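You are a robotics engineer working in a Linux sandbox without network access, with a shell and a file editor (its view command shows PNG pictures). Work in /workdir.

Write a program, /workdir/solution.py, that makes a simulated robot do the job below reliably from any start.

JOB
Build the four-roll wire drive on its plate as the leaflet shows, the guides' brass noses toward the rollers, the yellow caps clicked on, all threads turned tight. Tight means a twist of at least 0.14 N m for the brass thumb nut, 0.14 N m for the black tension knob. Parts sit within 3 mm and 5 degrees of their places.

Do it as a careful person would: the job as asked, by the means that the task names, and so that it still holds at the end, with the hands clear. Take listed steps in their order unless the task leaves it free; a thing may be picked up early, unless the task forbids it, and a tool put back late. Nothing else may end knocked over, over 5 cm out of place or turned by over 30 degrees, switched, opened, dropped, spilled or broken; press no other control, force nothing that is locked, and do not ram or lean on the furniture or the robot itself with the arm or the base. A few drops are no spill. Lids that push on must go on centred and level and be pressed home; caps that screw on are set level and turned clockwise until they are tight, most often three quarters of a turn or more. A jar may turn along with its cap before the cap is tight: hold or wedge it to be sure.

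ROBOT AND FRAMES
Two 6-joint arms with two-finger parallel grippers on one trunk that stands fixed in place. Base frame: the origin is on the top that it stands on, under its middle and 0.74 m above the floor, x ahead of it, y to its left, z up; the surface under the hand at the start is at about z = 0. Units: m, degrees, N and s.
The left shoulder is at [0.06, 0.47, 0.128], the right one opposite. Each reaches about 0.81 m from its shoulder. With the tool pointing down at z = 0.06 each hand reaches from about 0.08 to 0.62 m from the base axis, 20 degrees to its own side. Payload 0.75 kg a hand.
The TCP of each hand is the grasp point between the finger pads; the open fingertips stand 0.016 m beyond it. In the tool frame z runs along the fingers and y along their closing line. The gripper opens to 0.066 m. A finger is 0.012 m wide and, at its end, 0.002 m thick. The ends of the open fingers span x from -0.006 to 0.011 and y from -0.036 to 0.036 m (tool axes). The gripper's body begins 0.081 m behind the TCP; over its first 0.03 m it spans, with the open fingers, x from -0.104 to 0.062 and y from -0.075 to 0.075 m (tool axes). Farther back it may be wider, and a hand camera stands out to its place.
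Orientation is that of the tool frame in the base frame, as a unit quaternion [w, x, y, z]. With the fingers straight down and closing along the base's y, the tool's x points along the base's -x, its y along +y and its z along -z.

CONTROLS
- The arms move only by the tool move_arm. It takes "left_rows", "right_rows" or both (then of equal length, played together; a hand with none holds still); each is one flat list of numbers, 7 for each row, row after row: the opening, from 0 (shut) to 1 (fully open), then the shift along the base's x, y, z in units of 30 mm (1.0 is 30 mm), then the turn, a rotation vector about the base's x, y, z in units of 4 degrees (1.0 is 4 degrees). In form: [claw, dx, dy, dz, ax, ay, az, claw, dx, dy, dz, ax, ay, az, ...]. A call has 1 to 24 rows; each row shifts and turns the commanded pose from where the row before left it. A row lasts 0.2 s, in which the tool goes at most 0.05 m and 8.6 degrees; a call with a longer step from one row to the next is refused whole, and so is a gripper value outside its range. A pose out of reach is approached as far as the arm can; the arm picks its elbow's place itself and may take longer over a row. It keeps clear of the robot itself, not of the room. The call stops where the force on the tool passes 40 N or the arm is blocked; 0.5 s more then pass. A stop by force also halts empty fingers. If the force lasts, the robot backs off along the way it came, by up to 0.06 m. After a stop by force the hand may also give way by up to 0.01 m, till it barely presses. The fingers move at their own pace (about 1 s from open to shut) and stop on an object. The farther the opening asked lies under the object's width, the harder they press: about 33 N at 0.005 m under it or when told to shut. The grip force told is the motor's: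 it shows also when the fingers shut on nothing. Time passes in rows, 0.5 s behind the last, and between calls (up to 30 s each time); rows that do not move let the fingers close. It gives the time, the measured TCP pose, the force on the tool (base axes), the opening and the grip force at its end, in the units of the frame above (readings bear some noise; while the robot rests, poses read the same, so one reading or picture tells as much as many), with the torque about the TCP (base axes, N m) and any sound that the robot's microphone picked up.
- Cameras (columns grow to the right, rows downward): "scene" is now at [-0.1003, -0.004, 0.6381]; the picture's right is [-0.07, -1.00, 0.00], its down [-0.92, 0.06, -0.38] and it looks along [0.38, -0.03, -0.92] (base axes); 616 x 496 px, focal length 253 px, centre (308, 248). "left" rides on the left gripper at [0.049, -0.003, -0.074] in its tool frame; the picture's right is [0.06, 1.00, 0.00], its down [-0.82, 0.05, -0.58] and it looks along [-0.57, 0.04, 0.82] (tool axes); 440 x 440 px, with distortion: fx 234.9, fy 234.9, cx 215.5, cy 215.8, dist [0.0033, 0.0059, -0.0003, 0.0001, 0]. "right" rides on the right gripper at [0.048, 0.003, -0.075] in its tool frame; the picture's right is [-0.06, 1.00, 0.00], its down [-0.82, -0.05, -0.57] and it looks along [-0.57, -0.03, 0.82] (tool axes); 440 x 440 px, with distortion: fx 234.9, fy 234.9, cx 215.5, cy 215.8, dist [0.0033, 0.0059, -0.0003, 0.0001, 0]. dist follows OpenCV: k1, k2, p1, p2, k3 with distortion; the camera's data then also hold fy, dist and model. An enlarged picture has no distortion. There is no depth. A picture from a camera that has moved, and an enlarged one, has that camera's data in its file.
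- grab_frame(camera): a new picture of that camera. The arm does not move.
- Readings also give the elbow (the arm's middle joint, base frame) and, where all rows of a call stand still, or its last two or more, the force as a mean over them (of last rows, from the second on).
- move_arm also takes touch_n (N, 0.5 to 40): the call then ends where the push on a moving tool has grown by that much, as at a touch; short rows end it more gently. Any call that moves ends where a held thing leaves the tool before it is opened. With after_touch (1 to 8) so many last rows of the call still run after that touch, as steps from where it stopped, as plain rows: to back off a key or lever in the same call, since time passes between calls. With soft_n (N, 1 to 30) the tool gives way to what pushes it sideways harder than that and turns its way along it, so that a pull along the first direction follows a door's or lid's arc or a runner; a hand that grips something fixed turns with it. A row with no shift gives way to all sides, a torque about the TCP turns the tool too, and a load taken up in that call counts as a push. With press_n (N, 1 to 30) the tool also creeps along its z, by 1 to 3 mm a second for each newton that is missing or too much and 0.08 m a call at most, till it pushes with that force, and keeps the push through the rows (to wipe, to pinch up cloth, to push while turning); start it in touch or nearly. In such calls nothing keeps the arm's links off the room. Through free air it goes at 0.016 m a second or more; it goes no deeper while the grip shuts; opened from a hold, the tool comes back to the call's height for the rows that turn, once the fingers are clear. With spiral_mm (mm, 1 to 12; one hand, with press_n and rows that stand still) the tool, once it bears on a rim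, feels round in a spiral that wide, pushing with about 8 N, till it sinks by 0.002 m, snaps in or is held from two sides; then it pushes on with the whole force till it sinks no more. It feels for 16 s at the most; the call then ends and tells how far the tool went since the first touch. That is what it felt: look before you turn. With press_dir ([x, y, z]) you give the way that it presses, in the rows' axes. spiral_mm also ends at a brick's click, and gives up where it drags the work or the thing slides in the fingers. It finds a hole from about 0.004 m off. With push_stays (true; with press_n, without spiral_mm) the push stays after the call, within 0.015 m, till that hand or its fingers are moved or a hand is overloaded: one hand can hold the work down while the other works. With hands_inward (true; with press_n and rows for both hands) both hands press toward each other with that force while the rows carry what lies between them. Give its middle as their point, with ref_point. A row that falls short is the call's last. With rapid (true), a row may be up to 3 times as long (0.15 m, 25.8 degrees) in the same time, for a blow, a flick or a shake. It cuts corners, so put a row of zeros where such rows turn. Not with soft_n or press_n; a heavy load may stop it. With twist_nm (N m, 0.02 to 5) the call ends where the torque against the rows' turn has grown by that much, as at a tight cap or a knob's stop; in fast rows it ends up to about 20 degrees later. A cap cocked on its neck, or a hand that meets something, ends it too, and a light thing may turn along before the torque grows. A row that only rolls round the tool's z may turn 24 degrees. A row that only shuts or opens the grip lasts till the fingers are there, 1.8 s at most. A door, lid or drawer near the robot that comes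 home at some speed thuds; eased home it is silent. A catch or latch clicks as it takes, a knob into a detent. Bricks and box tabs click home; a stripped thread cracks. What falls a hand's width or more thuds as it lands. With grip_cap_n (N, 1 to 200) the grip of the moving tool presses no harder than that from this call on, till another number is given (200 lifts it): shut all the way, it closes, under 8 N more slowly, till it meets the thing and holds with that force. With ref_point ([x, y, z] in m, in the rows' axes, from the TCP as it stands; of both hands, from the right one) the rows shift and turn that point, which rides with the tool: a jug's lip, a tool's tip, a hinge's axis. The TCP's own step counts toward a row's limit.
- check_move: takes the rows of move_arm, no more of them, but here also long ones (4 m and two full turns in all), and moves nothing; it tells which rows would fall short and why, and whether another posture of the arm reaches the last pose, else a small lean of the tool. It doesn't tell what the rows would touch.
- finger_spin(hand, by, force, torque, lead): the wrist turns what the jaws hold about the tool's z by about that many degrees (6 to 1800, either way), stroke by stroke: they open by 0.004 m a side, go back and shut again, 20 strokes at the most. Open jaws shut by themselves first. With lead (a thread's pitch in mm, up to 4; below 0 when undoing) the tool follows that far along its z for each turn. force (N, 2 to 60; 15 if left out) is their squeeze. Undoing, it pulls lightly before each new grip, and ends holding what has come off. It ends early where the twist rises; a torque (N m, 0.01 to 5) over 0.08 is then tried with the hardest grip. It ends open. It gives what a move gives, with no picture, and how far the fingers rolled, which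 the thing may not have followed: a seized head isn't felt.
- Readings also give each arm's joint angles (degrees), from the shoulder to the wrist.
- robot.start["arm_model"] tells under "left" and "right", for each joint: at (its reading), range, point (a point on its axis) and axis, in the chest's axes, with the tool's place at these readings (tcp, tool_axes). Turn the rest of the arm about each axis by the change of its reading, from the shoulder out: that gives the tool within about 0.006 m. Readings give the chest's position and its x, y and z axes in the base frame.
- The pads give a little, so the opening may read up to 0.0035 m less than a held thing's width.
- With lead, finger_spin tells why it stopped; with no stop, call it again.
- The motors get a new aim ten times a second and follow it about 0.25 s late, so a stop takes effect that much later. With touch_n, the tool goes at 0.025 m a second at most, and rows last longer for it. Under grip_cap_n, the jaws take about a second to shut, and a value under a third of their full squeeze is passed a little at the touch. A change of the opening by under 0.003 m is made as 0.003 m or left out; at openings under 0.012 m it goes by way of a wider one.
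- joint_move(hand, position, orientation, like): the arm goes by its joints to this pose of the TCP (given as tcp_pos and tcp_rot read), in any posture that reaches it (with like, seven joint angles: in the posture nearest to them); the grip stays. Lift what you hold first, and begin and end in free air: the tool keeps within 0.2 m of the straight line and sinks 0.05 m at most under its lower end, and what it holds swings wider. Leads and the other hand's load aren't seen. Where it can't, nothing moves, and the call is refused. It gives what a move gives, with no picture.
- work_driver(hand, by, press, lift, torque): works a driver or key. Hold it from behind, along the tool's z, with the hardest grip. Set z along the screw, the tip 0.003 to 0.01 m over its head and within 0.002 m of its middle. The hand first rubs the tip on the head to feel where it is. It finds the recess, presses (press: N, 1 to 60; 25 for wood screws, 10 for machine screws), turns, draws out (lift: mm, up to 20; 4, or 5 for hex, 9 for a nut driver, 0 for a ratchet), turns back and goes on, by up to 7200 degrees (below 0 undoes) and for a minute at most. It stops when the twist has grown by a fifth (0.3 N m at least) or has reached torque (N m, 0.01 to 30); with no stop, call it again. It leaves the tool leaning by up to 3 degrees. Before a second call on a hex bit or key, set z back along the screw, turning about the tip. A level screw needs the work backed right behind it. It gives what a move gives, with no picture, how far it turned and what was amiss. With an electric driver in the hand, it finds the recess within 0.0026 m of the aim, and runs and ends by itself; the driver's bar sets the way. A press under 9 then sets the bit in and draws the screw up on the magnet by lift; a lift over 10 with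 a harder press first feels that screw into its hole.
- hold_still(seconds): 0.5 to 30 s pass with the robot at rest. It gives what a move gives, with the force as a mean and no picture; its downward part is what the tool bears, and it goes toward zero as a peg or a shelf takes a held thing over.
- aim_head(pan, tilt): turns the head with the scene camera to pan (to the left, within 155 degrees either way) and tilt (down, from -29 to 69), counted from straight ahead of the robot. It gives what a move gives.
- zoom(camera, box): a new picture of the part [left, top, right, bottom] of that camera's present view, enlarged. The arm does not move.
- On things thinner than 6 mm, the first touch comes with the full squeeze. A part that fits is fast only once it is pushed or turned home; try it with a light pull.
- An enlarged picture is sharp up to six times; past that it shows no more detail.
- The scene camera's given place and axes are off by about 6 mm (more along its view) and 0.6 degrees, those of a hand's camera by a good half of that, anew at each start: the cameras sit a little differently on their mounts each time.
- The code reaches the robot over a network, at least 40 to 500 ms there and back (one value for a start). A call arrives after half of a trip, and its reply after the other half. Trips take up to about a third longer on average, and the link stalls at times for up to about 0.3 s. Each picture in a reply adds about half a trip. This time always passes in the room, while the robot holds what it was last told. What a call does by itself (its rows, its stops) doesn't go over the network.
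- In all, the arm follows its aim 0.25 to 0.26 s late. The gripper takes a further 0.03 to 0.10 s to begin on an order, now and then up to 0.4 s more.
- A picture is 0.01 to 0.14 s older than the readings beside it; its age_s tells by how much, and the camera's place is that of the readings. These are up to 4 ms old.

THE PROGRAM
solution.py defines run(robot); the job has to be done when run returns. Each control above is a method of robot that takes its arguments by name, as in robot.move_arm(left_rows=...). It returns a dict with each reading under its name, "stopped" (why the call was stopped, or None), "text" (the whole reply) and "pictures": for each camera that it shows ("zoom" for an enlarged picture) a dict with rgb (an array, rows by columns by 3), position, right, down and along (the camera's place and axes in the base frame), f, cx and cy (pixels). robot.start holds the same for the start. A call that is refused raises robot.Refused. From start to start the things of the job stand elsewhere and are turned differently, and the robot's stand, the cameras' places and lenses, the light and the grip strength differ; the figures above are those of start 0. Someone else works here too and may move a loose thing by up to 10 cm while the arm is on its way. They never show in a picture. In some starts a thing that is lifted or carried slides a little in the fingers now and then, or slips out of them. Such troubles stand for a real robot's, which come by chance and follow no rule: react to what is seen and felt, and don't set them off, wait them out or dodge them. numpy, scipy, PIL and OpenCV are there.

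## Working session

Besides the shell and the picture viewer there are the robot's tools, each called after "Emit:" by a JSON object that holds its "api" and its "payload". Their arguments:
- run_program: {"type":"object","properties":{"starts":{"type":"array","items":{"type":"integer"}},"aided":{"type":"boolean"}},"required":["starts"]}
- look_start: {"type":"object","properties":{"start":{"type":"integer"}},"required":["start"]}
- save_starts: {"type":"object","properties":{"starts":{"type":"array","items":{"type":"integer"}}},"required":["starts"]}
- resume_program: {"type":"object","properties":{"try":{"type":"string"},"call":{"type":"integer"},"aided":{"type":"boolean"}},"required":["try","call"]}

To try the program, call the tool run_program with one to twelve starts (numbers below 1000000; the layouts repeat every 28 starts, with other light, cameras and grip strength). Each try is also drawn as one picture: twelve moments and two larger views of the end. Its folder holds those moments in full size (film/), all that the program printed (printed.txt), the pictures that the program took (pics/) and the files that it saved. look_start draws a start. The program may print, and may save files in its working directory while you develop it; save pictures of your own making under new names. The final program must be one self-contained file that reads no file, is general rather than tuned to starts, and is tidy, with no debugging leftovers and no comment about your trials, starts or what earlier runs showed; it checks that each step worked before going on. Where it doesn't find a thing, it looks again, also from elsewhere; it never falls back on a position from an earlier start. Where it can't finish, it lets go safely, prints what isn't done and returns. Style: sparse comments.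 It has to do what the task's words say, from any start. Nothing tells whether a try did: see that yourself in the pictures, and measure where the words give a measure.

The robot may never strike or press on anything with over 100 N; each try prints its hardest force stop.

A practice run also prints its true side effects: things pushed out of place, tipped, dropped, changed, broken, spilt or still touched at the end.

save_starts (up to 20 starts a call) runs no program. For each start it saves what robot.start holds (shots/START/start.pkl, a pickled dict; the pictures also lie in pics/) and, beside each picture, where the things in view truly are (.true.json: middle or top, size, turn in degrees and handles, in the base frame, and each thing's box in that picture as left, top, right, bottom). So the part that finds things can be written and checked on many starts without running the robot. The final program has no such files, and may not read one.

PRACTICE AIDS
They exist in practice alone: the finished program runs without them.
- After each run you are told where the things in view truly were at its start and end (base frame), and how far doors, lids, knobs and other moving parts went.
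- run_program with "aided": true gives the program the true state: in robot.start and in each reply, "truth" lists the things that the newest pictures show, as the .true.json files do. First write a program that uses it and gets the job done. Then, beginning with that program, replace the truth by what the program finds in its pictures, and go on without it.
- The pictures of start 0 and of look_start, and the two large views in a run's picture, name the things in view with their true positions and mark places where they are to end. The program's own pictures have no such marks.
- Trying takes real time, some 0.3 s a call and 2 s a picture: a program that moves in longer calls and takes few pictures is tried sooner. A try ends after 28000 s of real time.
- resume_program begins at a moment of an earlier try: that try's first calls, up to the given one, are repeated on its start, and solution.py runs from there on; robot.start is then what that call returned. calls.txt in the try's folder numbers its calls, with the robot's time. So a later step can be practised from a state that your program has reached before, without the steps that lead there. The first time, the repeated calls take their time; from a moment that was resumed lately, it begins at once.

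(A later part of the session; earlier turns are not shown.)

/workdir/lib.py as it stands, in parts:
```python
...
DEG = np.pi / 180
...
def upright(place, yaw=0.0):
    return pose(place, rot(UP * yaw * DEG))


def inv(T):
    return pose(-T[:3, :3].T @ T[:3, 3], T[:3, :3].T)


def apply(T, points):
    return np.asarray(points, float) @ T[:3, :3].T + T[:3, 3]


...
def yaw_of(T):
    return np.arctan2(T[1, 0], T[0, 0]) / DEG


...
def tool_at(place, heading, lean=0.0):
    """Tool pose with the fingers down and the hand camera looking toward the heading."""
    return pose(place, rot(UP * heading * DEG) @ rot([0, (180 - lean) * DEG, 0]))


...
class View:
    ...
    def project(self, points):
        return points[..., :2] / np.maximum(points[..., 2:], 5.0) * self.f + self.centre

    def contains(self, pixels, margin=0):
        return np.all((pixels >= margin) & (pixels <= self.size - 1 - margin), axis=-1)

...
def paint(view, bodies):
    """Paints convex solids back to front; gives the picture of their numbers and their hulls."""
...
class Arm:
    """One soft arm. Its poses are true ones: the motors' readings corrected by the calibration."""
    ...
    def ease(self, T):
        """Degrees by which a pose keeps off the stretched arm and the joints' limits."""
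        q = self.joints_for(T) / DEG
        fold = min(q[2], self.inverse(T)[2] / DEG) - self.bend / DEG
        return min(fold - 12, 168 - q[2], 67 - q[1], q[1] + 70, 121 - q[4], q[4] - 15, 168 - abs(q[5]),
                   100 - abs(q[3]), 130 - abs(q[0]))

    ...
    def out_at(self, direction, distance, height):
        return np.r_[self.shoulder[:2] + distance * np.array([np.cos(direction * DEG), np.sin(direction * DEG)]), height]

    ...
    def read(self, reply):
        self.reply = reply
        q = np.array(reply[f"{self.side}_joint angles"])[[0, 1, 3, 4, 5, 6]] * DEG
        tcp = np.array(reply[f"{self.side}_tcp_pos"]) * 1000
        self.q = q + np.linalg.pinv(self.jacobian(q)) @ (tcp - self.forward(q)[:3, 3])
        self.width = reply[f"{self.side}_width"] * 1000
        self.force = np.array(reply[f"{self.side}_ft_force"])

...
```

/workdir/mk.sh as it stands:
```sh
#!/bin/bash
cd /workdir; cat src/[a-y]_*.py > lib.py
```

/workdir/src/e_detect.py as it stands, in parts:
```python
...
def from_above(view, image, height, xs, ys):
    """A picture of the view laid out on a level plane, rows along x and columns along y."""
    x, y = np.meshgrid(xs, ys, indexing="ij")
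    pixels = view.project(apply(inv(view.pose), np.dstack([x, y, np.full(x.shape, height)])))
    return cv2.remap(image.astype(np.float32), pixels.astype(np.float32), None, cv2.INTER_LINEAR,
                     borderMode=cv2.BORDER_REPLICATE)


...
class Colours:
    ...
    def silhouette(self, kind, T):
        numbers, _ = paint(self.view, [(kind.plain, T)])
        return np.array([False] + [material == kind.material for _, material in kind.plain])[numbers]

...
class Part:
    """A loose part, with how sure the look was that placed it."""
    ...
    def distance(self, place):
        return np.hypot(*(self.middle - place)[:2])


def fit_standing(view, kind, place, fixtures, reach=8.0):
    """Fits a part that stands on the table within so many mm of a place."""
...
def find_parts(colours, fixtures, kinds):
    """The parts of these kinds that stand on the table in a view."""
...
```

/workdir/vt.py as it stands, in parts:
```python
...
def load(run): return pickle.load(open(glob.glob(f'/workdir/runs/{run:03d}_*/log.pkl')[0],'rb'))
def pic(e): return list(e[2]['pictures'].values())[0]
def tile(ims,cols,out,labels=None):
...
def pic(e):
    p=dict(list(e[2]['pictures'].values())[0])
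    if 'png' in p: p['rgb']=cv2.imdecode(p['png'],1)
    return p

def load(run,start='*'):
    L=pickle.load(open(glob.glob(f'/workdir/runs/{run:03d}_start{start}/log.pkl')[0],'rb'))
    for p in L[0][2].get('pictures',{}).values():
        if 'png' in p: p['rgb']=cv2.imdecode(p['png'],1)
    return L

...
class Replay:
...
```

```bash
cd /workdir && cat src/e_calib.py src/e_detect.py src/f_bench.py exp/dev.py exp/e6.py
```

```text
# ---------------------------------------------------------------- calibration

UNITS = np.array([1, 1, 1, DEG, DEG, DEG])


class Sighting:
    """A fitted pose in a hand camera's frame, weighted by the fit's and the readings' uncertainty."""

    def __init__(self, arm, view, fit):
        R, t = fit.T[:3, :3], fit.T[:3, 3]
        carry = np.block([[R, np.cross(t, R.T).T], [np.zeros((3, 3)), R]])
        spread = carry @ np.linalg.inv(fit.information) @ carry.T + np.diag((UNITS * ([0.25] * 3 + [0.08] * 3)) ** 2)
        self.arm, self.q, self.T = arm, view.q, fit.T
        self.weight = np.linalg.cholesky(np.linalg.inv(spread)).T

    def miss(self, expected):
        return self.weight @ step_of(expected @ inv(self.T))


class Calibration:
    """Solves for the joints' errors, the cameras' mounts and the plate's place from what the hands saw."""

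    ARM_SPREAD = np.array([2, 2, 2, 3, 3, 3, 0.15, 0.15, 0.3, 5, 5, 5, 0.35, 0.35, 0.35])
    PLATE_SPREAD = np.array([8, 8, 0.3, 0.8])

    def __init__(self, arms, plate):
        self.arms, self.plate, self.first_plate = arms, plate, plate
        self.of_fingers, self.of_plate = [], []
        self.x = np.zeros(34)

    def adopt(self, x):
        for arm, part in zip(self.arms, x[:30].reshape(2, 15)):
            arm.errors, arm.mount = part[:9], arm.reported_mount @ nudge(part[9:] * UNITS)
        self.plate = self.first_plate @ upright(x[30:33], x[33])

    def misses(self, x):
        self.adopt(x)
        return np.concatenate([x / np.r_[self.ARM_SPREAD, self.ARM_SPREAD, self.PLATE_SPREAD],
                               *(s.miss(inv(s.arm.mount)) for s in self.of_fingers),
                               *(s.miss(inv(s.arm.true_pose(s.q) @ s.arm.mount) @ self.plate) for s in self.of_plate)])

    def solve(self):
        self.x = least_squares(self.misses, self.x, loss="soft_l1", f_scale=3, max_nfev=15, ftol=1e-3).x
        self.adopt(self.x)

    def see_fingers(self, arm, view):
        solids, T = view.fingers[0]
        start, _ = sweep(view, solids, [pose((0, 0, depth)) @ T for depth in (-8, -4, 0, 4, 8)], 36, 3)
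        fit = Fit(view, solids, start, [5, 5, 5, 0.4, 0.4, 0.4], (8, 5, 3, 2, 2))
        log('fingers', arm.side, fit.support, fit.count, step_of(fit.T @ arm.reported_mount) / UNITS) #D
        if fit.support > 0.5 and fit.count > 40:
            self.of_fingers.append(Sighting(arm, view, fit))
            self.solve()
            return True
        return False


# ---------------------------------------------------------------- finding things in pictures

def from_above(view, image, height, xs, ys):
    """A picture of the view laid out on a level plane, rows along x and columns along y."""
    x, y = np.meshgrid(xs, ys, indexing="ij")
    pixels = view.project(apply(inv(view.pose), np.dstack([x, y, np.full(x.shape, height)])))
    return cv2.remap(image.astype(np.float32), pixels.astype(np.float32), None, cv2.INTER_LINEAR,
                     borderMode=cv2.BORDER_REPLICATE)


def spot_plate(view):
    """The plate's rough pose, by matching the pattern of its bars, tenons and washers."""
    def detail(image):
        image = np.log(image + 20)
        return image - cv2.GaussianBlur(image, (0, 0), 8)

    xs, ys = np.arange(0, 640, 2.0), np.arange(-420, 420, 2.0)
    image = detail(from_above(view, view.smooth, PLATE_HEIGHT + 3, xs, ys))
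    marks = [(corners, MATERIALS[m][0]) for corners, m in plate_solids(UP) if m in ("black", "brass")]
    matches = []
    for yaw in range(-180, 180, 4):
        pattern = np.full((140, 140, 3), MATERIALS["plate"][0], np.float32)
        for corners, colour in marks:
            cells = apply(upright((140, 140, 0), yaw), corners)[:, 1::-1] / 2
            cv2.fillConvexPoly(pattern, cv2.convexHull(np.round(cells * 8).astype(np.int32)), colour, shift=3)
        _, score, _, (j, i) = cv2.minMaxLoc(cv2.matchTemplate(image, detail(pattern), cv2.TM_CCORR))
        matches.append((score, xs[i] + 140, ys[j] + 140, yaw))
    _, x, y, yaw = max(matches)
    return upright((x, y, PLATE_HEIGHT), yaw)


def spot_leaflet(view, plate):
    """The leaflet's pose, from the long bright edge of its foot behind the plate."""
    xs, ys = plate[0, 3] + np.arange(190, 420, 2.0), np.arange(-480, 480, 2.0)
    grey = np.log(from_above(view, view.smooth.mean(2), 0, xs, ys) + 20)
    rise = np.clip(np.gradient(grey, axis=0), -0.02, 0.08)
    matches = []
    for yaw in np.arange(-10, 10.1, 0.5):
        edge = np.zeros((41, 211), np.float32)
        slant = round(105 * np.sin(yaw * DEG))
        cv2.line(edge, (0, 20 + slant), (210, 20 - slant), 1.0)
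        _, score, _, (j, i) = cv2.minMaxLoc(cv2.matchTemplate(rise, edge, cv2.TM_CCORR))
        matches.append((score, xs[i + 20], ys[j + 105], yaw))
    _, x, y, yaw = max(matches)
    return upright((x, y, 0), yaw) @ pose(turn=rot([0, LEAFLET_LEAN * DEG, 0]))


class Colours:
    """Which pixels show each material, judged against the table round them; fixtures are left out."""

    def __init__(self, view, fixtures):
        self.view = view
        hidden = (paint(view, fixtures)[0] > 0).astype(np.uint8)
        hidden[[0, -1]] = hidden[:, [0, -1]] = 1
        self.open = cv2.dilate(hidden, np.ones((3, 3))) == 0
        small, usable = view.smooth[::4, ::4] + 1, self.open[::4, ::4]
        grey = small.mean(2)
        table = np.median(small[usable & (grey >= np.percentile(grey[usable], 25))], axis=0)
        for blur, least, most in ((25, 0.55, 1.6), (12, 0.7, 1.2), (6, 0.75, 1.12)):
            ratio = small / table
            bare = usable & (ratio.min(2) > least) & (ratio.max(2) < most) & (np.ptp(ratio, axis=2) < 0.15)
            weight = np.dstack([bare] * 3).astype(np.float32)
            table = ((cv2.GaussianBlur(small * weight, (0, 0), blur) + 0.01 * table)
                     / (cv2.GaussianBlur(weight, (0, 0), blur) + 0.01))
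        r, g, b = np.moveaxis((view.smooth + 1) / cv2.resize(table, tuple(view.size)), 2, 0)
        golden = (r > 1.03 * g) & (r < 1.5 * g) & (r > 0.3)
        self.masks = {name: mask & self.open for name, mask in {
            "black": np.maximum(np.maximum(r, g), b) < 0.6 - 1.5 * np.maximum(abs(r - b) - 0.08, 0),
            "cream": (r > 1.09 * b) & (r < 1.5 * b) & (g > 1.03 * b) & (g > 0.55),
            "white": (b > 1.2) & (r < 1.1 * b),
            "red": (r > 1.45 * g) & (b > 0.78 * g) & (r > 0.5),
            "orange": (r > 1.55 * g) & (b < 0.78 * g) & (r > 0.4),
            "green": (g > 1.25 * r) & (g > 1.12 * b) & (g > 0.35),
            "blue": (b > 1.3 * r) & (b > 1.08 * g) & (b > 0.4),
            "yellow": golden & (g > 2.2 * b),
            "brass": golden & (g > 1.35 * b) & (g < 3.8 * b),
        }.items()}

    def silhouette(self, kind, T):
        numbers, _ = paint(self.view, [(kind.plain, T)])
        return np.array([False] + [material == kind.material for _, material in kind.plain])[numbers]

    def agreement(self, kind, T):
        """The share of a part's silhouette that has its colour, less the share of a rim round it."""
        inside = self.silhouette(kind, T)
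        rim = cv2.dilate(inside.astype(np.uint8), None, iterations=int(3 * self.view.f / T[2, 3]) + 1) > inside
        mask, shown = self.masks[kind.material], (inside & self.open).sum()
        if shown < max(0.25 * inside.sum(), 30):
            return 0.0
        return mask[inside].sum() / shown - mask[rim].sum() / ((rim & self.open).sum() + 1)


class Part:
    """A loose part, with how sure the look was that placed it."""

    def __init__(self, kind, T, score=1.0):
        self.kind, self.pose, self.score = kind, T, score

    @property
    def middle(self):
        return apply(self.pose, UP * self.kind.height / 2)

    def distance(self, place):
        return np.hypot(*(self.middle - place)[:2])


def fit_standing(view, kind, place, fixtures, reach=8.0):
    """Fits a part that stands on the table within so many mm of a place."""
    yaws = np.arange(0, kind.period, 15) if kind.is_guide else [0]
    guesses = [inv(view.pose) @ upright((*place[:2], 0), yaw) for yaw in yaws]
    scale = view.f / guesses[0][2, 3]
    T, _ = sweep(view, kind.plain, guesses, reach * scale, max(1.0, scale), before=fixtures)
    return Fit(view, kind.plain, T, [5, 5, 0.5, 0.2, 0.2, 10], (max(3, 2 * scale), 2.5, 2), before=fixtures, spacing=2.0)


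def find_parts(colours, fixtures, kinds):
    """The parts of these kinds that stand on the table in a view."""
    view, found = colours.view, []
    xs, ys = np.arange(-90, 720, 3.0), np.arange(-660, 660, 3.0)
    for kind in kinds:
        coloured_height = kind.height * (1.0 if kind.material in ("white", "red", "green") else 0.5)
        density = cv2.GaussianBlur(from_above(view, colours.masks[kind.material], coloured_height, xs, ys), (0, 0), 3.6)
        for i, j in np.argwhere((density > 0.15) & (density < 0.995) & (density == cv2.dilate(density, np.ones((9, 9))))):
            seen_at = apply(inv(view.pose), (xs[i], ys[j], coloured_height))
            if not view.contains(view.project(seen_at), 4) or not 50 < seen_at[2] < 2.0 * view.f:
                continue
            fit = fit_standing(view, kind, (xs[i], ys[j]), fixtures, 10)
            agreement = colours.agreement(kind, fit.T)
            if agreement > 0.35 and fit.support > 0.35:
                found.append(Part(kind, view.pose @ fit.T, (2 * agreement + fit.support) / 3))
                found[-1].dbg = (agreement, fit.support) #D
    parts = []
    for part in sorted(found, key=lambda part: -part.score):
        if all(part.distance(other.middle) > 22 for other in parts):
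            parts.append(part)
        else: [setattr(o, 'rival', (part.kind.name, part.score)) for o in parts if part.distance(o.middle) <= 22 and not hasattr(o, 'rival') and o.kind is not part.kind] #D
    return parts


# ---------------------------------------------------------------- the bench

class Bench:
    """What is known of the plate, the loose parts and the leaflet, and the looking that keeps it up to date."""

    def __init__(self, robot):
        self.robot = robot
        self.arms = [Arm(robot, side) for side in ("left", "right")]
        self.lens = View(robot.start["pictures"]["scene"])
        self.mounted = []
        self.calibration = self.leaflet = None
        self.head_error = np.eye(4)

    @property
    def plate(self):
        return self.calibration.plate

    def overlook(self, middle, width):
        """A picture from the scene camera; middle and width are in focal lengths from its axis."""
        half = self.lens.size / self.lens.size[0] * min(width * self.lens.f, self.lens.size[0]) / 2
        middle = np.clip(self.lens.centre + np.array(middle) * self.lens.f, half, self.lens.size - half)
        box = np.round(np.r_[middle - half, middle + half]).astype(int).tolist()
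        view = View(self.robot.zoom(camera="scene", box=box)["pictures"]["zoom"])
        view.pose = view.reported @ self.head_error
        view.fingers = [(fingers(arm.width), inv(view.pose) @ arm.tool) for arm in self.arms]
        return view

    def fixtures(self, view):
        """Everything known that is not a loose part and may cover the table in a view."""
        base = inv(view.pose)
        stands = [lathe("mixed", (52, 0), (45, 60), sides=12)]
        stands += [lathe("mixed", *profile, at=arm.shoulder[:2], sides=12)
                   for arm in self.arms for profile in (((106, 0), (106, 22)), ((65, 0), (65, 160)))]
        return [(stands, base), (LEAFLET, base @ self.leaflet), *view.fingers,
                ([(corners, "mixed") for corners, _ in plate_solids(UP, self.mounted)], base @ self.plate)]

    def find_plate(self):
        for pan, tilt in ((0, 60), (0, 52), (15, 60), (-15, 60)):
            self.robot.aim_head(pan=pan, tilt=tilt)
            wide = self.overlook((0, 0.08), 1.12)
            T = inv(wide.reported) @ spot_plate(wide)
            close = self.overlook(T[:2, 3] / T[2, 3], 300 / T[2, 3])
            fit = Fit(close, plate_solids(inv(T)[:3, 3]), T, [6, 6, 8, 0.6, 0.6, 3], (16, 10, 6, 3, 2))
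            log('plate', fit.support, fit.count, step_of(close.reported @ fit.T) / UNITS) #D
            if fit.support > 0.6 and fit.count > 150:
                seen = close.reported @ fit.T
                self.plate_from_head = fit.T
                self.leaflet = spot_leaflet(wide, seen)
                self.calibration = Calibration(self.arms, upright((*seen[:2, 3], PLATE_HEIGHT), yaw_of(seen)))
                return
        raise Trouble("the plate was not found")

    def see_plate(self, view, rough=False, before=()):
        """Fits the plate in a hand camera's picture; None if too little of it shows."""
        T = inv(view.pose) @ self.plate
        solids = plate_solids(inv(T)[:3, 3], self.mounted)
        before = [*view.fingers, *before]
        if rough:
            guesses = [T @ upright((0, 0, dz), yaw) for dz in (-14, 0, 14) for yaw in range(-9, 10, 3)]
            T, _ = sweep(view, solids, guesses, view.f * 0.22, 3, before=before)
            fit = Fit(view, solids, T, [10, 10, 10, 5, 5, 5], (10, 8, 6, 4, 2.5, 2), before=before)
        else:
            fit = Fit(view, solids, T, [3, 3, 3, 1, 1, 1], (5, 3, 2), before=before)
        log('see plate', fit.support, fit.count, step_of(inv(self.plate) @ view.pose @ fit.T) / UNITS) #D
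        return fit if fit.support > 0.65 and fit.count > 60 else None

    def calibrate(self, arm):
        """Looks at the fingers, then at the plate from several sides."""
        direction, distance = arm.bearing(self.plate[:3, 3])
        far = min(distance, 525)
        stations = [(0, far, 140, 0, 0), (7, far, 150, -60, 0), (0, distance - 190, 130, 0, 20),
                    (-7, far, 150, 60, 0), (0, far - 60, 170, 25, 0), (0, far - 60, 150, -25, 10)]
        fingers_seen = plate_seen = 0
        for aside, out, height, heading, lean in stations:
            arm.glide(tool_at(arm.out_at(direction + aside, out, height), direction + heading, lean))
            view = arm.look()
            if fingers_seen < 2:
                fingers_seen += self.calibration.see_fingers(arm, view)
            fit = self.see_plate(view, rough=True)
            if fit:
                plate_seen += 1
                self.calibration.of_plate.append(Sighting(arm, view, fit))
                self.calibration.solve()
                log('calib', self.calibration.x) #D
            if plate_seen >= 4 and fingers_seen:
                return
        raise Trouble(f"the {arm.side} hand camera could not be calibrated")



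import pickle, time, traceback
np.set_printoptions(suppress=True,precision=2,linewidth=250)
LOG=[]
_LOGF=open('dev.txt','w')
def log(*a):
    print(f'[{len(LOG)-1} {LOG[-1][2].get("clock",0) if LOG else 0:.0f}]',*[round(float(x),2) if isinstance(x,(float,np.floating)) else x for x in a],file=_LOGF,flush=True)
class Proxy:
    def __init__(s,r): s._r=r; s.start=r.start; s.Refused=r.Refused; LOG.append(('start',{},r.start))
    def __getattr__(s,n):
        def f(**k):
            r=getattr(s._r,n)(**k); LOG.append((n,k,r))
            extra=[l for l in r['text'].split('\n') if not l.startswith(('clock','left_','right_','chest','head pan','left joints allow','right joints allow')) ] if n not in('zoom','grab_frame','check_move') else []
            if extra: log('TEXT',n,extra)
            return r
        return f
def dump():
    for n,k,r in LOG:
        for p in r.get('pictures',{}).values():
            if 'rgb' in p: p['png']=cv2.imencode('.png',p.pop('rgb'))[1]
    pickle.dump(LOG,open('log.pkl','wb'))
def run(robot):
    robot=Proxy(robot)
    try:
        b=Bench(robot)
        for a in b.arms: a.jump(a.park)
        b.find_plate()
        for m in(-0.52,0.52): b.overlook((m,0.08),1.12)
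        for a in b.arms:
            b.calibrate(a)
            if TEST:
                T=a.tool; b.overlook(apply(inv(b.plate@inv(b.plate_from_head)),T[:3,3]+[0,0,90])[:2]/550,0.6)
                for d in((0,0,-8),(1,0,0),(-.5,1,0),(0,-.6,-3),(0.4,0.3,-2),(0,0,3)):
                    p=a.tool[:3,3]; a.inch(np.array(d,float)); log('inch',d,a.tool[:3,3]-p-d)
            a.glide(a.park)
        log(b.plate[:3,3],yaw_of(b.plate)); log(b.calibration.misses(b.calibration.x)[34:].reshape(-1,6))
    except Exception: log(traceback.format_exc())
    finally: dump()
```

```bash
cd /workdir && cat vt.py t12.py t13.py; ls runs; nproc
```

```text
from lib import *
import pickle,glob
from PIL import Image
np.set_printoptions(suppress=True,precision=2,linewidth=220)
def load(run): return pickle.load(open(glob.glob(f'/workdir/runs/{run:03d}_*/log.pkl')[0],'rb'))
def pic(e): return list(e[2]['pictures'].values())[0]
def tile(ims,cols,out,labels=None):
    w=max(i.shape[1] for i in ims); h=max(i.shape[0] for i in ims)
    rows=(len(ims)+cols-1)//cols
    o=np.zeros((h*rows,w*cols,3),np.uint8)
    for k,i in enumerate(ims):
        i=np.ascontiguousarray(i).copy()
        if labels is not None: cv2.putText(i,str(labels[k]),(3,14),0,0.5,(255,255,0),1)
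        o[(k//cols)*h:(k//cols)*h+i.shape[0],(k%cols)*w:(k%cols)*w+i.shape[1]]=i
    Image.fromarray(o).save('/workdir/v/'+out+'.png')
def draw(view,fits,s=1,gam=0.7):
    im=cv2.resize((255*(view.rgb/255.)**gam).astype('u1'),None,fx=s,fy=s)
    for f in fits:
        if not hasattr(f,'line'): continue
        px=(view.project(apply(f.T,f.line.points))+0.5)*s-0.5
        for p,g in zip(np.round(px).astype(int),f.good):
            if 0<=p[1]<im.shape[0] and 0<=p[0]<im.shape[1]: im[p[1],p[0]]=(0,255,0) if g else (255,0,255)
    return im
def readT(r,h):
    q=r[h+'_tcp_rot']; return pose(np.array(r[h+'_tcp_pos'])*1e3,Rotation.from_quat([*q[1:],q[0]]).as_matrix())
def pic(e):
    p=dict(list(e[2]['pictures'].values())[0])
    if 'png' in p: p['rgb']=cv2.imdecode(p['png'],1)
    return p

def load(run,start='*'):
    L=pickle.load(open(glob.glob(f'/workdir/runs/{run:03d}_start{start}/log.pkl')[0],'rb'))
    for p in L[0][2].get('pictures',{}).values():
        if 'png' in p: p['rgb']=cv2.imdecode(p['png'],1)
    return L

import lib
lib.log=lambda *a:None
class Replay:
    class Refused(Exception): pass
    def __init__(s,L): s.L=L; s.i=0; s.start=L[0][2]
    def __getattr__(s,n):
        if n.startswith('__'): raise AttributeError(n)
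        def f(**k):
            s.i+=1
            while s.L[s.i][0]!=n: s.i+=1
            e=s.L[s.i]; r=dict(e[2])
            if n=='zoom': r['pictures']={'zoom':pic(e)}
            return r
        return f
from vt import *
D=pickle.load(open('cal9.pkl','rb'))
def scene(s):
    L=load(9,s); P0,x,T=D[s]; P=P0@upright(x[30:33],x[33]); close=View(pic(L[5])); E=inv(close.reported)@P@inv(T)
    vs=[View(pic(L[i])) for i in(4,6,7)]+[View(L[0][2]['pictures']['scene'])]
    for v in vs: v.pose=v.reported@E
    return L,P,vs
if __name__=='__main__':
    L,P,vs=scene(2)
    xs=np.arange(700,-160,-1.); ims=[]
    im=np.hstack([from_above(vs[1],vs[1].pose,0,xs,np.arange(700,0,-1.)),from_above(vs[2],vs[2].pose,0,xs,np.arange(0,-760,-1.))]).astype('u1')
    for x in range(-100,701,100): cv2.line(im,(0,700-x),(1460,700-x),(0,255,255),1); cv2.putText(im,str(x),(2,698-x),0,.4,(255,255,0))
    for y in range(-700,701,100): cv2.line(im,(700-y,0),(700-y,860),(0,255,255),1); cv2.putText(im,str(y),(702-y,12),0,.4,(255,255,0))
    tile([im],1,'a')
    for s in (6,8):
        L,P,vs=scene(s); v=vs[3]
        def f(p,show=False):
            T=inv(v.pose)@upright((p[0],p[1],0),p[2])@pose(turn=rot([0,p[3]*DEG,0]))
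            l=Outline(v,[block('white',(0,0),(-p[4],p[4]),(0,p[5]))],T,spacing=2)
            return -l.scores(l.pixels[:,None],1.5)[0] if len(l)>50 else 0
        from scipy.optimize import differential_evolution as de
        r=de(f,[(520,600),(-120,120),(-5,5),(5,50),(140,220),(200,420)],seed=0,maxiter=60,tol=1e-3,polish=False); print(s,r.x,r.fun,P[:2,3])
from t12 import *
import time,sys
def bench(s):
    L,P,vs=scene(s); b=Bench(Replay(L)); b.calibration=Calibration(b.arms,D[s][0]); b.calibration.adopt(D[s][1])
    for a in b.arms: a.read(L[3][2])
    b.leaflet=spot_leaflet(vs[0],P)
    for v in vs: v.fingers=[(fingers(66),inv(v.pose)@a.tool) for a in b.arms]
    tr={}
    for e in L:
        for t in e[2].get('truth',[]): tr[tuple(t['centre'])]=t
    return L,b,vs,list(tr.values())
def judge(parts,tr,seen,tag):
    for p in parts:
        d=[p.distance(np.array(t['centre'])*1e3) for t in tr]; k=int(np.argmin(d)); t=tr[k]
        rv=getattr(p,'rival',('',0))
        if d[k]>15:
            if p.kind is not KNOB or p.score<.7: print(tag,'FALSE?',p.kind.name,p.middle,np.array(p.dbg))
            continue
        dy=wrap(yaw_of(p.pose)-t['yaw']-180*(p.kind is OUTLET_GUIDE),p.kind.period) if p.kind.is_guide else 0
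        ok=t['name']==p.kind.name
        if ok: seen.add(k)
        if not ok or d[k]>8 or abs(dy)>10 or p.score<.6 or p.score-rv[1]<.08: print(tag,'ok' if ok else 'WRONG '+t['name'],p.kind.name,p.middle.round(),round(d[k]),round(dy),np.array(p.dbg),rv[0],round(p.score-rv[1],2))
def show(c,parts):
    im=c.view.rgb.copy(); im[~c.open]=im[~c.open]//2+np.array([40,0,40],'u1')
    for m,k in c.masks.items(): im[k]=np.clip(np.array(MATERIALS[m][0])*(1.45 if m!='black' else 0),0,255)
    for p in parts: cv2.putText(im,p.kind.name.split()[-1],tuple(c.view.project(apply(inv(c.view.pose),p.middle)).astype(int)+[10,-8]),0,.35,(0,255,255))
    return im
if __name__=='__main__':
    ims=[]
    for s in range(2,14):
        L,b,vs,tr=bench(s); seen=set(); t=time.time()
        for i,v in enumerate(vs[:3]):
            fx=b.fixtures(v); c=Colours(v,fx); parts=find_parts(c,fx,KINDS); judge(parts,tr,seen,(s,i))
            if s in(8,11): ims.append(show(c,parts))
        print(s,'missed',[(t['name'],t['centre']) for k,t in enumerate(tr) if k not in seen],len(tr),b.leaflet[:2,3],round(time.time()-t,1))
    tile(ims,3,'a')
002_start0
003_start0
004_start0
005_start0
006_start1
006_start2
006_start3
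007_start0
008_start0
008_start1
009_start10
009_start11
009_start12
009_start13
009_start2
009_start3
009_start4
009_start5
009_start6
009_start7
009_start8
009_start9
2
```

View /workdir/start0/pics/000_scene.png

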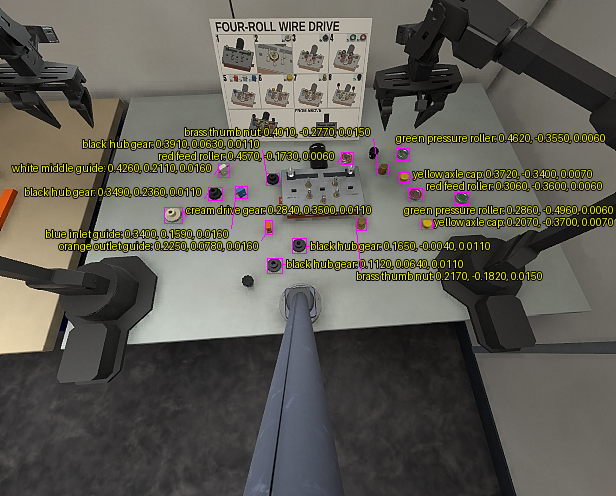

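```bash
cd /workdir && ls v exp runs/009_start2 runs/009_start2/pics | head -120; cat runs/009_start2/dev.txt | cut -c1-220 | head -70; cat runs/009_start2/calls.txt | head -40 | cut -c1-150
```

```text
exp:
base.py
dev.py
e1.py
e2.py
e3.py
e4.py
e5.py
e6.py
kin.py

runs/009_start2:
calls.txt
dev.txt
film
film.png
log.pkl
pics
printed.txt
solution.py

runs/009_start2/pics:
000_left.json
000_left.png
000_right.json
000_right.png
000_scene.json
000_scene.png
004_zoom.json
004_zoom.png
005_zoom.json
005_zoom.png
007_zoom.json
007_zoom.png
008_zoom.json
008_zoom.png
010_zoom.json
010_zoom.png
013_zoom.json
013_zoom.png
015_zoom.json
015_zoom.png
018_zoom.json
018_zoom.png
022_zoom.json
022_zoom.png
025_zoom.json
025_zoom.png
027_zoom.json
027_zoom.png
030_zoom.json
030_zoom.png

v:
a.png
b.png
c.png
s6.png
[5 0] plate 0.99 449 [218.22  20.54  39.97  -0.02  -0.38   0.18]
[8 10]    follow left 16 q [71. 24. 73. -0. 83. -0.] way [ 1.  1. -1.  0. -1. -1.] lag [-0.31  0.28  1.38 -0.01  0.32 -0.12] dq [-0.03 -0.17  0.48 -0.01  0.17 -0.4 ] err [-0.62  2.56 -1.1 ]
[9 0] fingers left 0.83 162 [ 1.17  0.    5.49  0.21 -0.29  0.22]
[9 0] see plate 0.92 293 [ 2.44 -3.24 -3.37  0.47 -2.54 -0.7 ]
[9 0] calib [-1.15  0.19  0.01  2.51  0.38 -0.97  0.   -0.   -0.   -1.02  0.02 -5.47 -0.18  0.18 -0.21 -0.    0.    0.   -0.   -0.    0.   -0.    0.   -0.    0.   -0.    0.   -0.   -0.   -0.   -3.12 -0.24 -0.    0.07]
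[10 14]    follow left 10 q [ 65.  24.  70.  -3.  85. -66.] way [-1. -1. -1. -1.  1. -1.] lag [0.28 1.95 0.63 0.01 0.27 0.23] dq [ 0.    0.1  -0.45 -0.11  0.42  0.13] err [ 0.46 -0.14  1.48]
[11 0] fingers left 0.95 188 [ 1.38  0.03  5.44  0.2  -0.4   0.24]
[11 0] see plate 0.89 241 [-0.27  0.35  0.12  0.35  0.09  0.08]
[11 0] calib [-1.02  0.25 -0.09  2.58  0.2  -0.88  0.   -0.   -0.   -1.24  0.01 -5.46 -0.16  0.3  -0.22 -0.   -0.    0.    0.    0.    0.    0.   -0.   -0.   -0.   -0.    0.    0.   -0.    0.   -3.92 -1.91 -0.    0.2 ]
[12 18]    follow left 10 q [ 71. -24. 134.  -2.  49.   1.] way [ 1. -1.  1.  0. -1.  1.] lag [-0.57  0.77  0.08  0.12  0.58 -0.46] dq [-0.28 -0.52  0.08  0.15  0.33 -0.18] err [0.46 1.83 1.69]
[13 0] see plate 1.0 94 [ 0.75  0.37  1.4   0.21 -0.17  0.04]
[13 0] calib [-1.21 -0.09  0.45  2.65 -0.03 -1.21 -0.   -0.   -0.03 -1.22  0.01 -5.48 -0.13  0.3  -0.23  0.   -0.   -0.    0.   -0.   -0.   -0.   -0.    0.    0.    0.   -0.   -0.    0.   -0.   -3.28 -0.02 -0.    0.07]
[14 22]    follow left 10 q [79. 25. 70. -3. 85. 68.] way [ 1.  1. -1. -1.  1.  1.] lag [-0.04  0.53  0.88  0.12  0.06 -0.29] dq [ 0.42  0.19 -0.02  0.07  0.03  0.09] err [-3.65 -0.85 -1.43]
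[15 0] see plate 0.99 175 [ 0.38 -0.73 -0.14  0.18 -0.09  0.07]
[15 0] calib [-1.16 -0.03  0.35  2.66 -0.01 -1.12 -0.02 -0.   -0.01 -1.17  0.02 -5.46 -0.13  0.31 -0.22 -0.    0.    0.   -0.    0.   -0.   -0.    0.   -0.    0.    0.   -0.   -0.   -0.   -0.   -3.43 -0.72  0.01  0.1 ]
[16 27]    follow left 18 q [  1. -23. 117.  -3.  84.   1.] way [-1. -1.  1. -1. -1. -1.] lag [-0.19  0.42  0.13  0.05  0.23 -0.35] dq [-0.47 -0.54  0.08 -0.05 -0.21 -0.52] err [-0.35  2.15  1.89]
[17 32]    follow right 18 q [72. 33. 58. -0. 89. -0.] way [ 1.  1. -1.  1.  1. -1.] lag [-0.31  0.36  1.17 -0.31  0.02  0.18] dq [-0.03 -0.15  0.27 -0.19  0.17 -0.1 ] err [ 0.41 -1.81 -0.1 ]
[18 0] fingers right 0.79 160 [ 0.02  1.11 -1.91 -0.09 -0.13 -0.2 ]
[18 0] see plate 0.87 277 [  0.31 -11.29   7.5   -1.21   1.75  -1.99]
[18 0] calib [-1.2  -0.03  0.35  2.66 -0.01 -1.13 -0.02 -0.   -0.01 -1.17  0.02 -5.46 -0.13  0.32 -0.22  1.15  0.54  0.06 -1.41 -2.31 -0.88  0.   -0.    0.    0.04 -1.13  1.9   0.07  0.09  0.18 -3.09 -0.6   0.01  0.14]
[19 36]    follow right 10 q [78. 32. 56.  1. 93. 68.] way [ 1. -1. -1.  1.  1.  1.] lag [-0.29  1.52  1.12 -0.24 -0.12 -0.26] dq [ 0.01 -0.42  0.05 -0.   -0.07  0.02] err [-0.13 -0.11  3.38]
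[20 0] fingers right 0.95 194 [ 0.    1.02 -1.9  -0.16 -0.12 -0.21]
[20 0] see plate 0.99 179 [ 0.44 -0.49  0.24 -0.31  0.01 -0.05]
[20 0] calib [-1.32 -0.06  0.39  2.66 -0.02 -1.15 -0.01  0.   -0.03 -1.17  0.02 -5.46 -0.13  0.32 -0.22  1.11  0.51  0.12 -1.44 -2.54 -1.05  0.    0.    0.   -0.   -1.06  1.88  0.15  0.1   0.19 -2.22 -0.13  0.02  0.24]
[21 40]    follow right 10 q [ 71. -16. 128.   2.  50.   1.] way [-1. -1.  1.  1. -1. -1.] lag [ 0.41  0.58  0.41 -0.08  0.18  0.27] dq [ 0.13 -0.56  0.41  0.15  0.03  0.05] err [-1.8  -1.8   0.65]
[22 0] see plate 0.99 87 [ 0.86 -0.45  0.59 -0.03  0.13 -0.  ]
[22 0] calib [-1.44  0.02  0.28  2.66  0.01 -1.1  -0.05 -0.    0.01 -1.17  0.03 -5.45 -0.13  0.31 -0.22  1.    0.52  0.14 -1.45 -2.56 -1.33 -0.05 -0.    0.02 -0.01 -1.05  1.9   0.14  0.09  0.19 -1.08 -0.24  0.02  0.41]
[23 43]    follow right 10 q [ 64.  33.  56.   1.  93. -66.] way [-1.  1. -1. -1.  1. -1.] lag [ 0.11  0.39  1.22  0.08 -0.16  0.12] dq [-0.25 -0.01  0.12 -0.04 -0.07 -0.13] err [ 2.02 -1.14 -0.55]
[24 0] see plate 0.83 235 [ 0.16  0.28 -0.33  0.17  0.05 -0.02]
[24 0] calib [-1.45  0.04  0.25  2.66  0.01 -1.09 -0.05 -0.    0.02 -1.17  0.03 -5.45 -0.14  0.31 -0.22  0.97  0.53  0.09 -1.41 -2.48 -1.36 -0.05 -0.    0.01 -0.02 -1.05  1.91  0.14  0.12  0.2  -1.01 -0.33  0.02  0.42]
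[25 49]    follow right 19 q [ -1. -23. 117.   1.  87.   1.] way [-1. -1.  1. -1. -1.  1.] lag [ 0.21  0.86 -0.28  0.02  0.19 -0.23] dq [-0.    0.18 -0.46 -0.08  0.02  0.04] err [ 1.96 -0.32  1.63]
[25 49] [217.21  20.21  40.02] 0.6
[25 49] [[-0.21  0.08 -0.09 -0.4  -0.09  0.02]
 [-0.33  0.    0.06 -0.39  0.4  -0.23]
 [ 0.09 -0.07 -0.02 -0.25  0.05 -0.  ]
 [ 0.12  0.02 -0.04  0.13  0.    0.11]
 [-0.04  0.45 -0.03  0.72  0.49 -0.29]
 [ 0.71 -0.27  0.17 -0.08 -0.05  0.04]
 [-0.94 -0.22  0.19 -0.42 -0.33 -0.5 ]
 [ 0.8  -0.08 -0.29  0.16 -0.4  -0.28]
 [-0.55  0.54  0.5   0.23 -0.08 -0.2 ]
 [-0.15 -0.57 -0.13 -0.27  0.25  0.29]
 [ 0.18 -0.17  0.12 -0.28  0.04 -0.15]
 [ 0.29  0.11 -0.33  0.38  0.16 -0.16]]
1 1.8 s joint_move
2 3.6 s joint_move
3 4.7 s aim_head
4 4.7 s zoom
5 5.9 s zoom
6 6.0 s zoom
7 6.1 s zoom
8 10.5 s move_arm
9 10.6 s zoom
10 14.3 s move_arm
11 14.4 s zoom
12 18.1 s move_arm
13 18.1 s zoom
14 21.6 s move_arm
15 21.6 s zoom
16 26.8 s move_arm
17 31.6 s move_arm
18 31.7 s zoom
19 35.7 s move_arm
20 35.8 s zoom
21 39.5 s move_arm
22 39.6 s zoom
23 43.1 s move_arm
24 43.2 s zoom
25 48.8 s move_arm
```

```bash
cd /workdir && python -c "
from vt import *
L=load(9,2)
ims=[pic(e)['rgb'] for e in L if e[0]=='zoom']
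print([i.shape for i in ims])
tile([ims[1],ims[4],ims[5],ims[0],ims[6],ims[7]],3,'a')
print(L[8][2]['text'])
print(L[9][2].keys())
"
```

```text
[(496, 616, 3), (496, 616, 3), (496, 616, 3), (496, 616, 3), (440, 440, 3), (440, 440, 3), (440, 440, 3), (440, 440, 3), (440, 440, 3), (440, 440, 3), (440, 440, 3), (440, 440, 3)]
clock: 10.5
left_tcp_pos: [0.2176, 0.0231, 0.1389]
left_tcp_rot: [-0.003, 0.58, 0.815, 0.002]
left_ft_force: [-0.8, 2.6, -1.6]
left_moment: [-0.04, 0.01, -0.05]
left_width: 0.066
left_grip_force: 0.2
left_joint angles: [70.6, 24.4, 0.0, 73.0, 0.0, 83.2, -0.4]
left_elbow: [0.1191, 0.302, 0.377]
right_tcp_pos: [0.2998, -0.4697, 0.196]
right_tcp_rot: [-0.008, -0.002, 1.0, -0.001]
right_ft_force: [2.7, 0.6, 0.7]
right_moment: [-0.01, 0.06, -0.05]
right_width: 0.066
right_grip_force: 0.1
right_joint angles: [0.2, -21.6, 0.0, 117.9, -0.1, 84.7, -0.1]
right_elbow: [0.0049, -0.4699, 0.4291]
left joints allow a turn about the tool's z of: [170.0, -170.0]
chest position: [0.0, -0.0001, 0.128]
chest axes: [[1.0, 0.0, 0.0], [0.0, 1.0, 0.0], [0.0, 0.0, 1.0]]
head pan, tilt: [0.1, 60.1]
dict_keys(['stopped', 'text', '1.01 times; it has an f, cx and cy of its own', 'truth', 'pictures'])
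```

View /workdir/v/a.png

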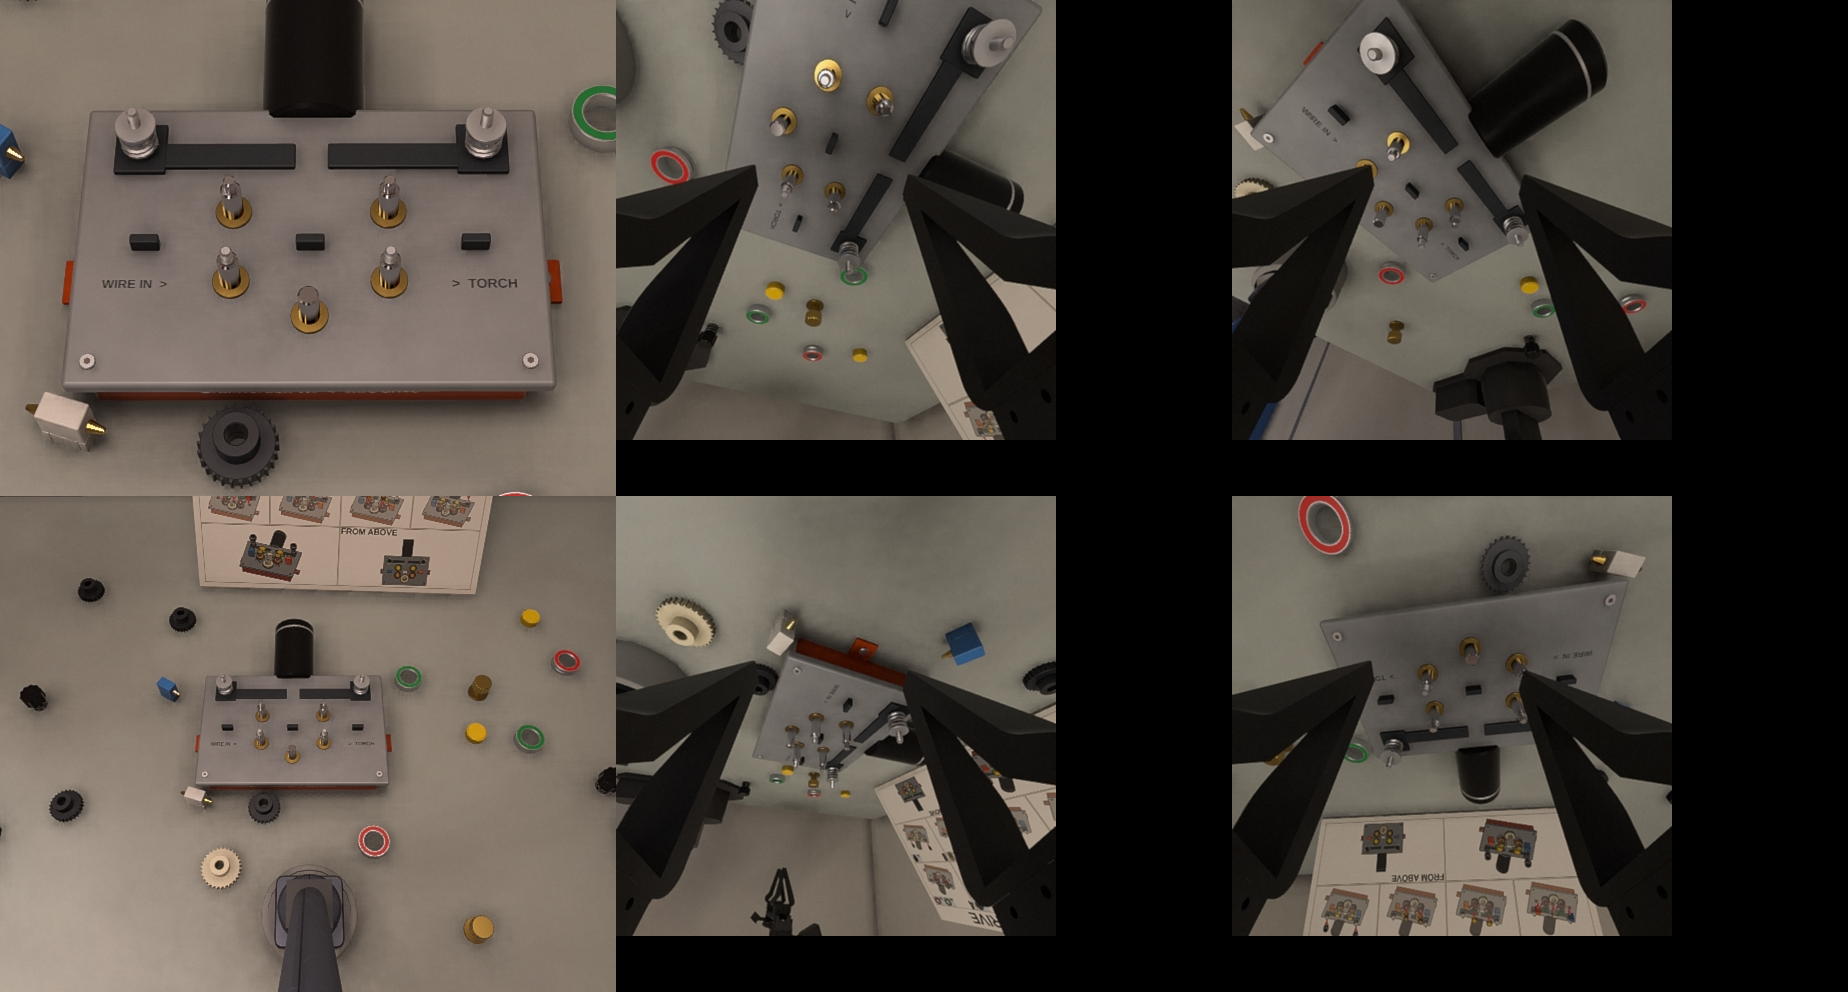

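```bash
cd /workdir && python - <<'EOF'
import re
s=open('src/e_detect.py').read()
s=s.replace('''        return mask[inside].sum() / shown - mask[rim].sum() / ((rim & self.open).sum() + 1)
''','''        return mask[inside].sum() / shown - mask[rim].sum() / ((rim & self.open).sum() + 1)

    def share_shown(self, kind, T):
        corners = self.view.project(apply(T, np.concatenate([corners for corners, _ in kind.plain])))
        inside = self.silhouette(kind, T)
        return self.view.contains(corners).mean() * (inside & self.open).sum() / (inside.sum() + 1)

    def rules_out(self, part):
        """Whether the place of a part shows clearly and has nothing of its colour."""
        T = inv(self.view.pose) @ part.pose
        if not 50 < T[2, 3] < 2.0 * self.view.f or self.share_shown(part.kind, T) < 0.7:
            return False
        return self.masks[part.kind.material][self.silhouette(part.kind, T)].mean() < 0.1

    def nose_evidence(self, kind, T):
        """Positive where brass shows at the place of a guide's nose, negative where it should and does not."""
        nose = (paint(self.view, [(kind.plain, T)])[0] == 1) & self.open
        return (self.masks["brass"][nose] - 0.2).sum()
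''')
old=s[s.index('def find_parts'):]
new='''def find_parts(colours, fixtures, kinds, farthest):
    """The parts of these kinds that stand on the table in a view, up to so far from the camera."""
    view, found = colours.view, []
    xs, ys = np.arange(-45, 720, 3.0), np.arange(-600, 630, 3.0)
    for kind in kinds:
        coloured_height = kind.height * (1.0 if kind.material in ("white", "red", "green") else 0.5)
        density = cv2.GaussianBlur(from_above(view, colours.masks[kind.material], coloured_height, xs, ys), (0, 0), 3.6)
        for i, j in np.argwhere((density > 0.15) & (density < 0.995) & (density == cv2.dilate(density, np.ones((9, 9))))):
            seen_at = apply(inv(view.pose), (xs[i], ys[j], coloured_height))
            if not view.contains(view.project(seen_at), 4) or seen_at[2] < 50 or np.linalg.norm(seen_at) > farthest:
                continue
            fit = fit_standing(view, kind, (xs[i], ys[j]), fixtures, 10)
            T, agreement = fit.T, colours.agreement(kind, fit.T)
            if agreement < 0.35 or fit.support < 0.35 or abs((view.pose @ T)[2, 3]) > 5:
                continue
            if kind.period == 360:
                T = max((T, T @ upright((0, 0, 0), 180)), key=lambda T: colours.nose_evidence(kind, T))
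            score = (2 * agreement + fit.support) / 3 * (0.6 + 0.4 * colours.share_shown(kind, T))
            T = view.pose @ T
            found.append(Part(kind, upright(T[:3, 3], yaw_of(T) if kind.is_guide else 0), score))
            found[-1].dbg = (agreement, fit.support) #D
    return found


def distinct(parts):
    """The surest of those parts that claim the same place."""
    kept = []
    for part in sorted(parts, key=lambda part: -part.score):
        if all(part.distance(other.middle) > 20 for other in kept):
            kept.append(part)
    return kept


'''
s=s.replace(old,new)
open('src/e_detect.py','w').write(s)
EOF
python - <<'EOF'
import sys; sys.path.insert(0,'/workdir')
import os; os.chdir('/workdir')
os.system('./mk.sh')
from vt import *
L=load(9,2); a=Arm(Replay(L),'left'); print(a.links,a.bend/DEG, a.shoulder)
for z in (20,60,100,115,150):
  print(z,[(lean,[r for r in range(80,760,2) if a.ease(tool_at(a.out_at(-40,r,z),-40,lean))>0][::1][0],[r for r in range(80,760,2) if a.ease(tool_at(a.out_at(-40,r,z),-40,lean))>0][-1]) for lean in(-30,-10,0,5,10,20,30,40)])
print(L[0][2]['arm_model']['left']['range'])
EOF
```

```text
[np.float64(305.856600386521), np.float64(299.9414776252195), np.float64(199.75680213699857)] 11.22885088610611 [ 60.  469.9 128. ]
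20 [(-30, 80, 498), (-10, 80, 560), (0, 82, 594), (5, 100, 612), (10, 120, 630), (20, 162, 664), (30, 442, 698), (40, 590, 726)]
60 [(-30, 80, 488), (-10, 80, 552), (0, 80, 586), (5, 80, 604), (10, 80, 622), (20, 106, 658), (30, 164, 692), (40, 540, 724)]
100 [(-30, 80, 472), (-10, 80, 542), (0, 80, 576), (5, 80, 594), (10, 80, 612), (20, 108, 648), (30, 138, 684), (40, 166, 716)]
115 [(-30, 80, 462), (-10, 80, 538), (0, 80, 572), (5, 80, 590), (10, 80, 608), (20, 108, 644), (30, 140, 680), (40, 168, 714)]
150 [(-30, 80, 438), (-10, 80, 526), (0, 80, 560), (5, 80, 576), (10, 80, 596), (20, 104, 632), (30, 138, 668), (40, 168, 704)]
[[-175.0, 175.0], [-104.0, 70.0], [0.0, 0.0], [2.0, 178.0], [-175.0, 175.0], [-105.0, 126.0], [-175.0, 175.0]]
```

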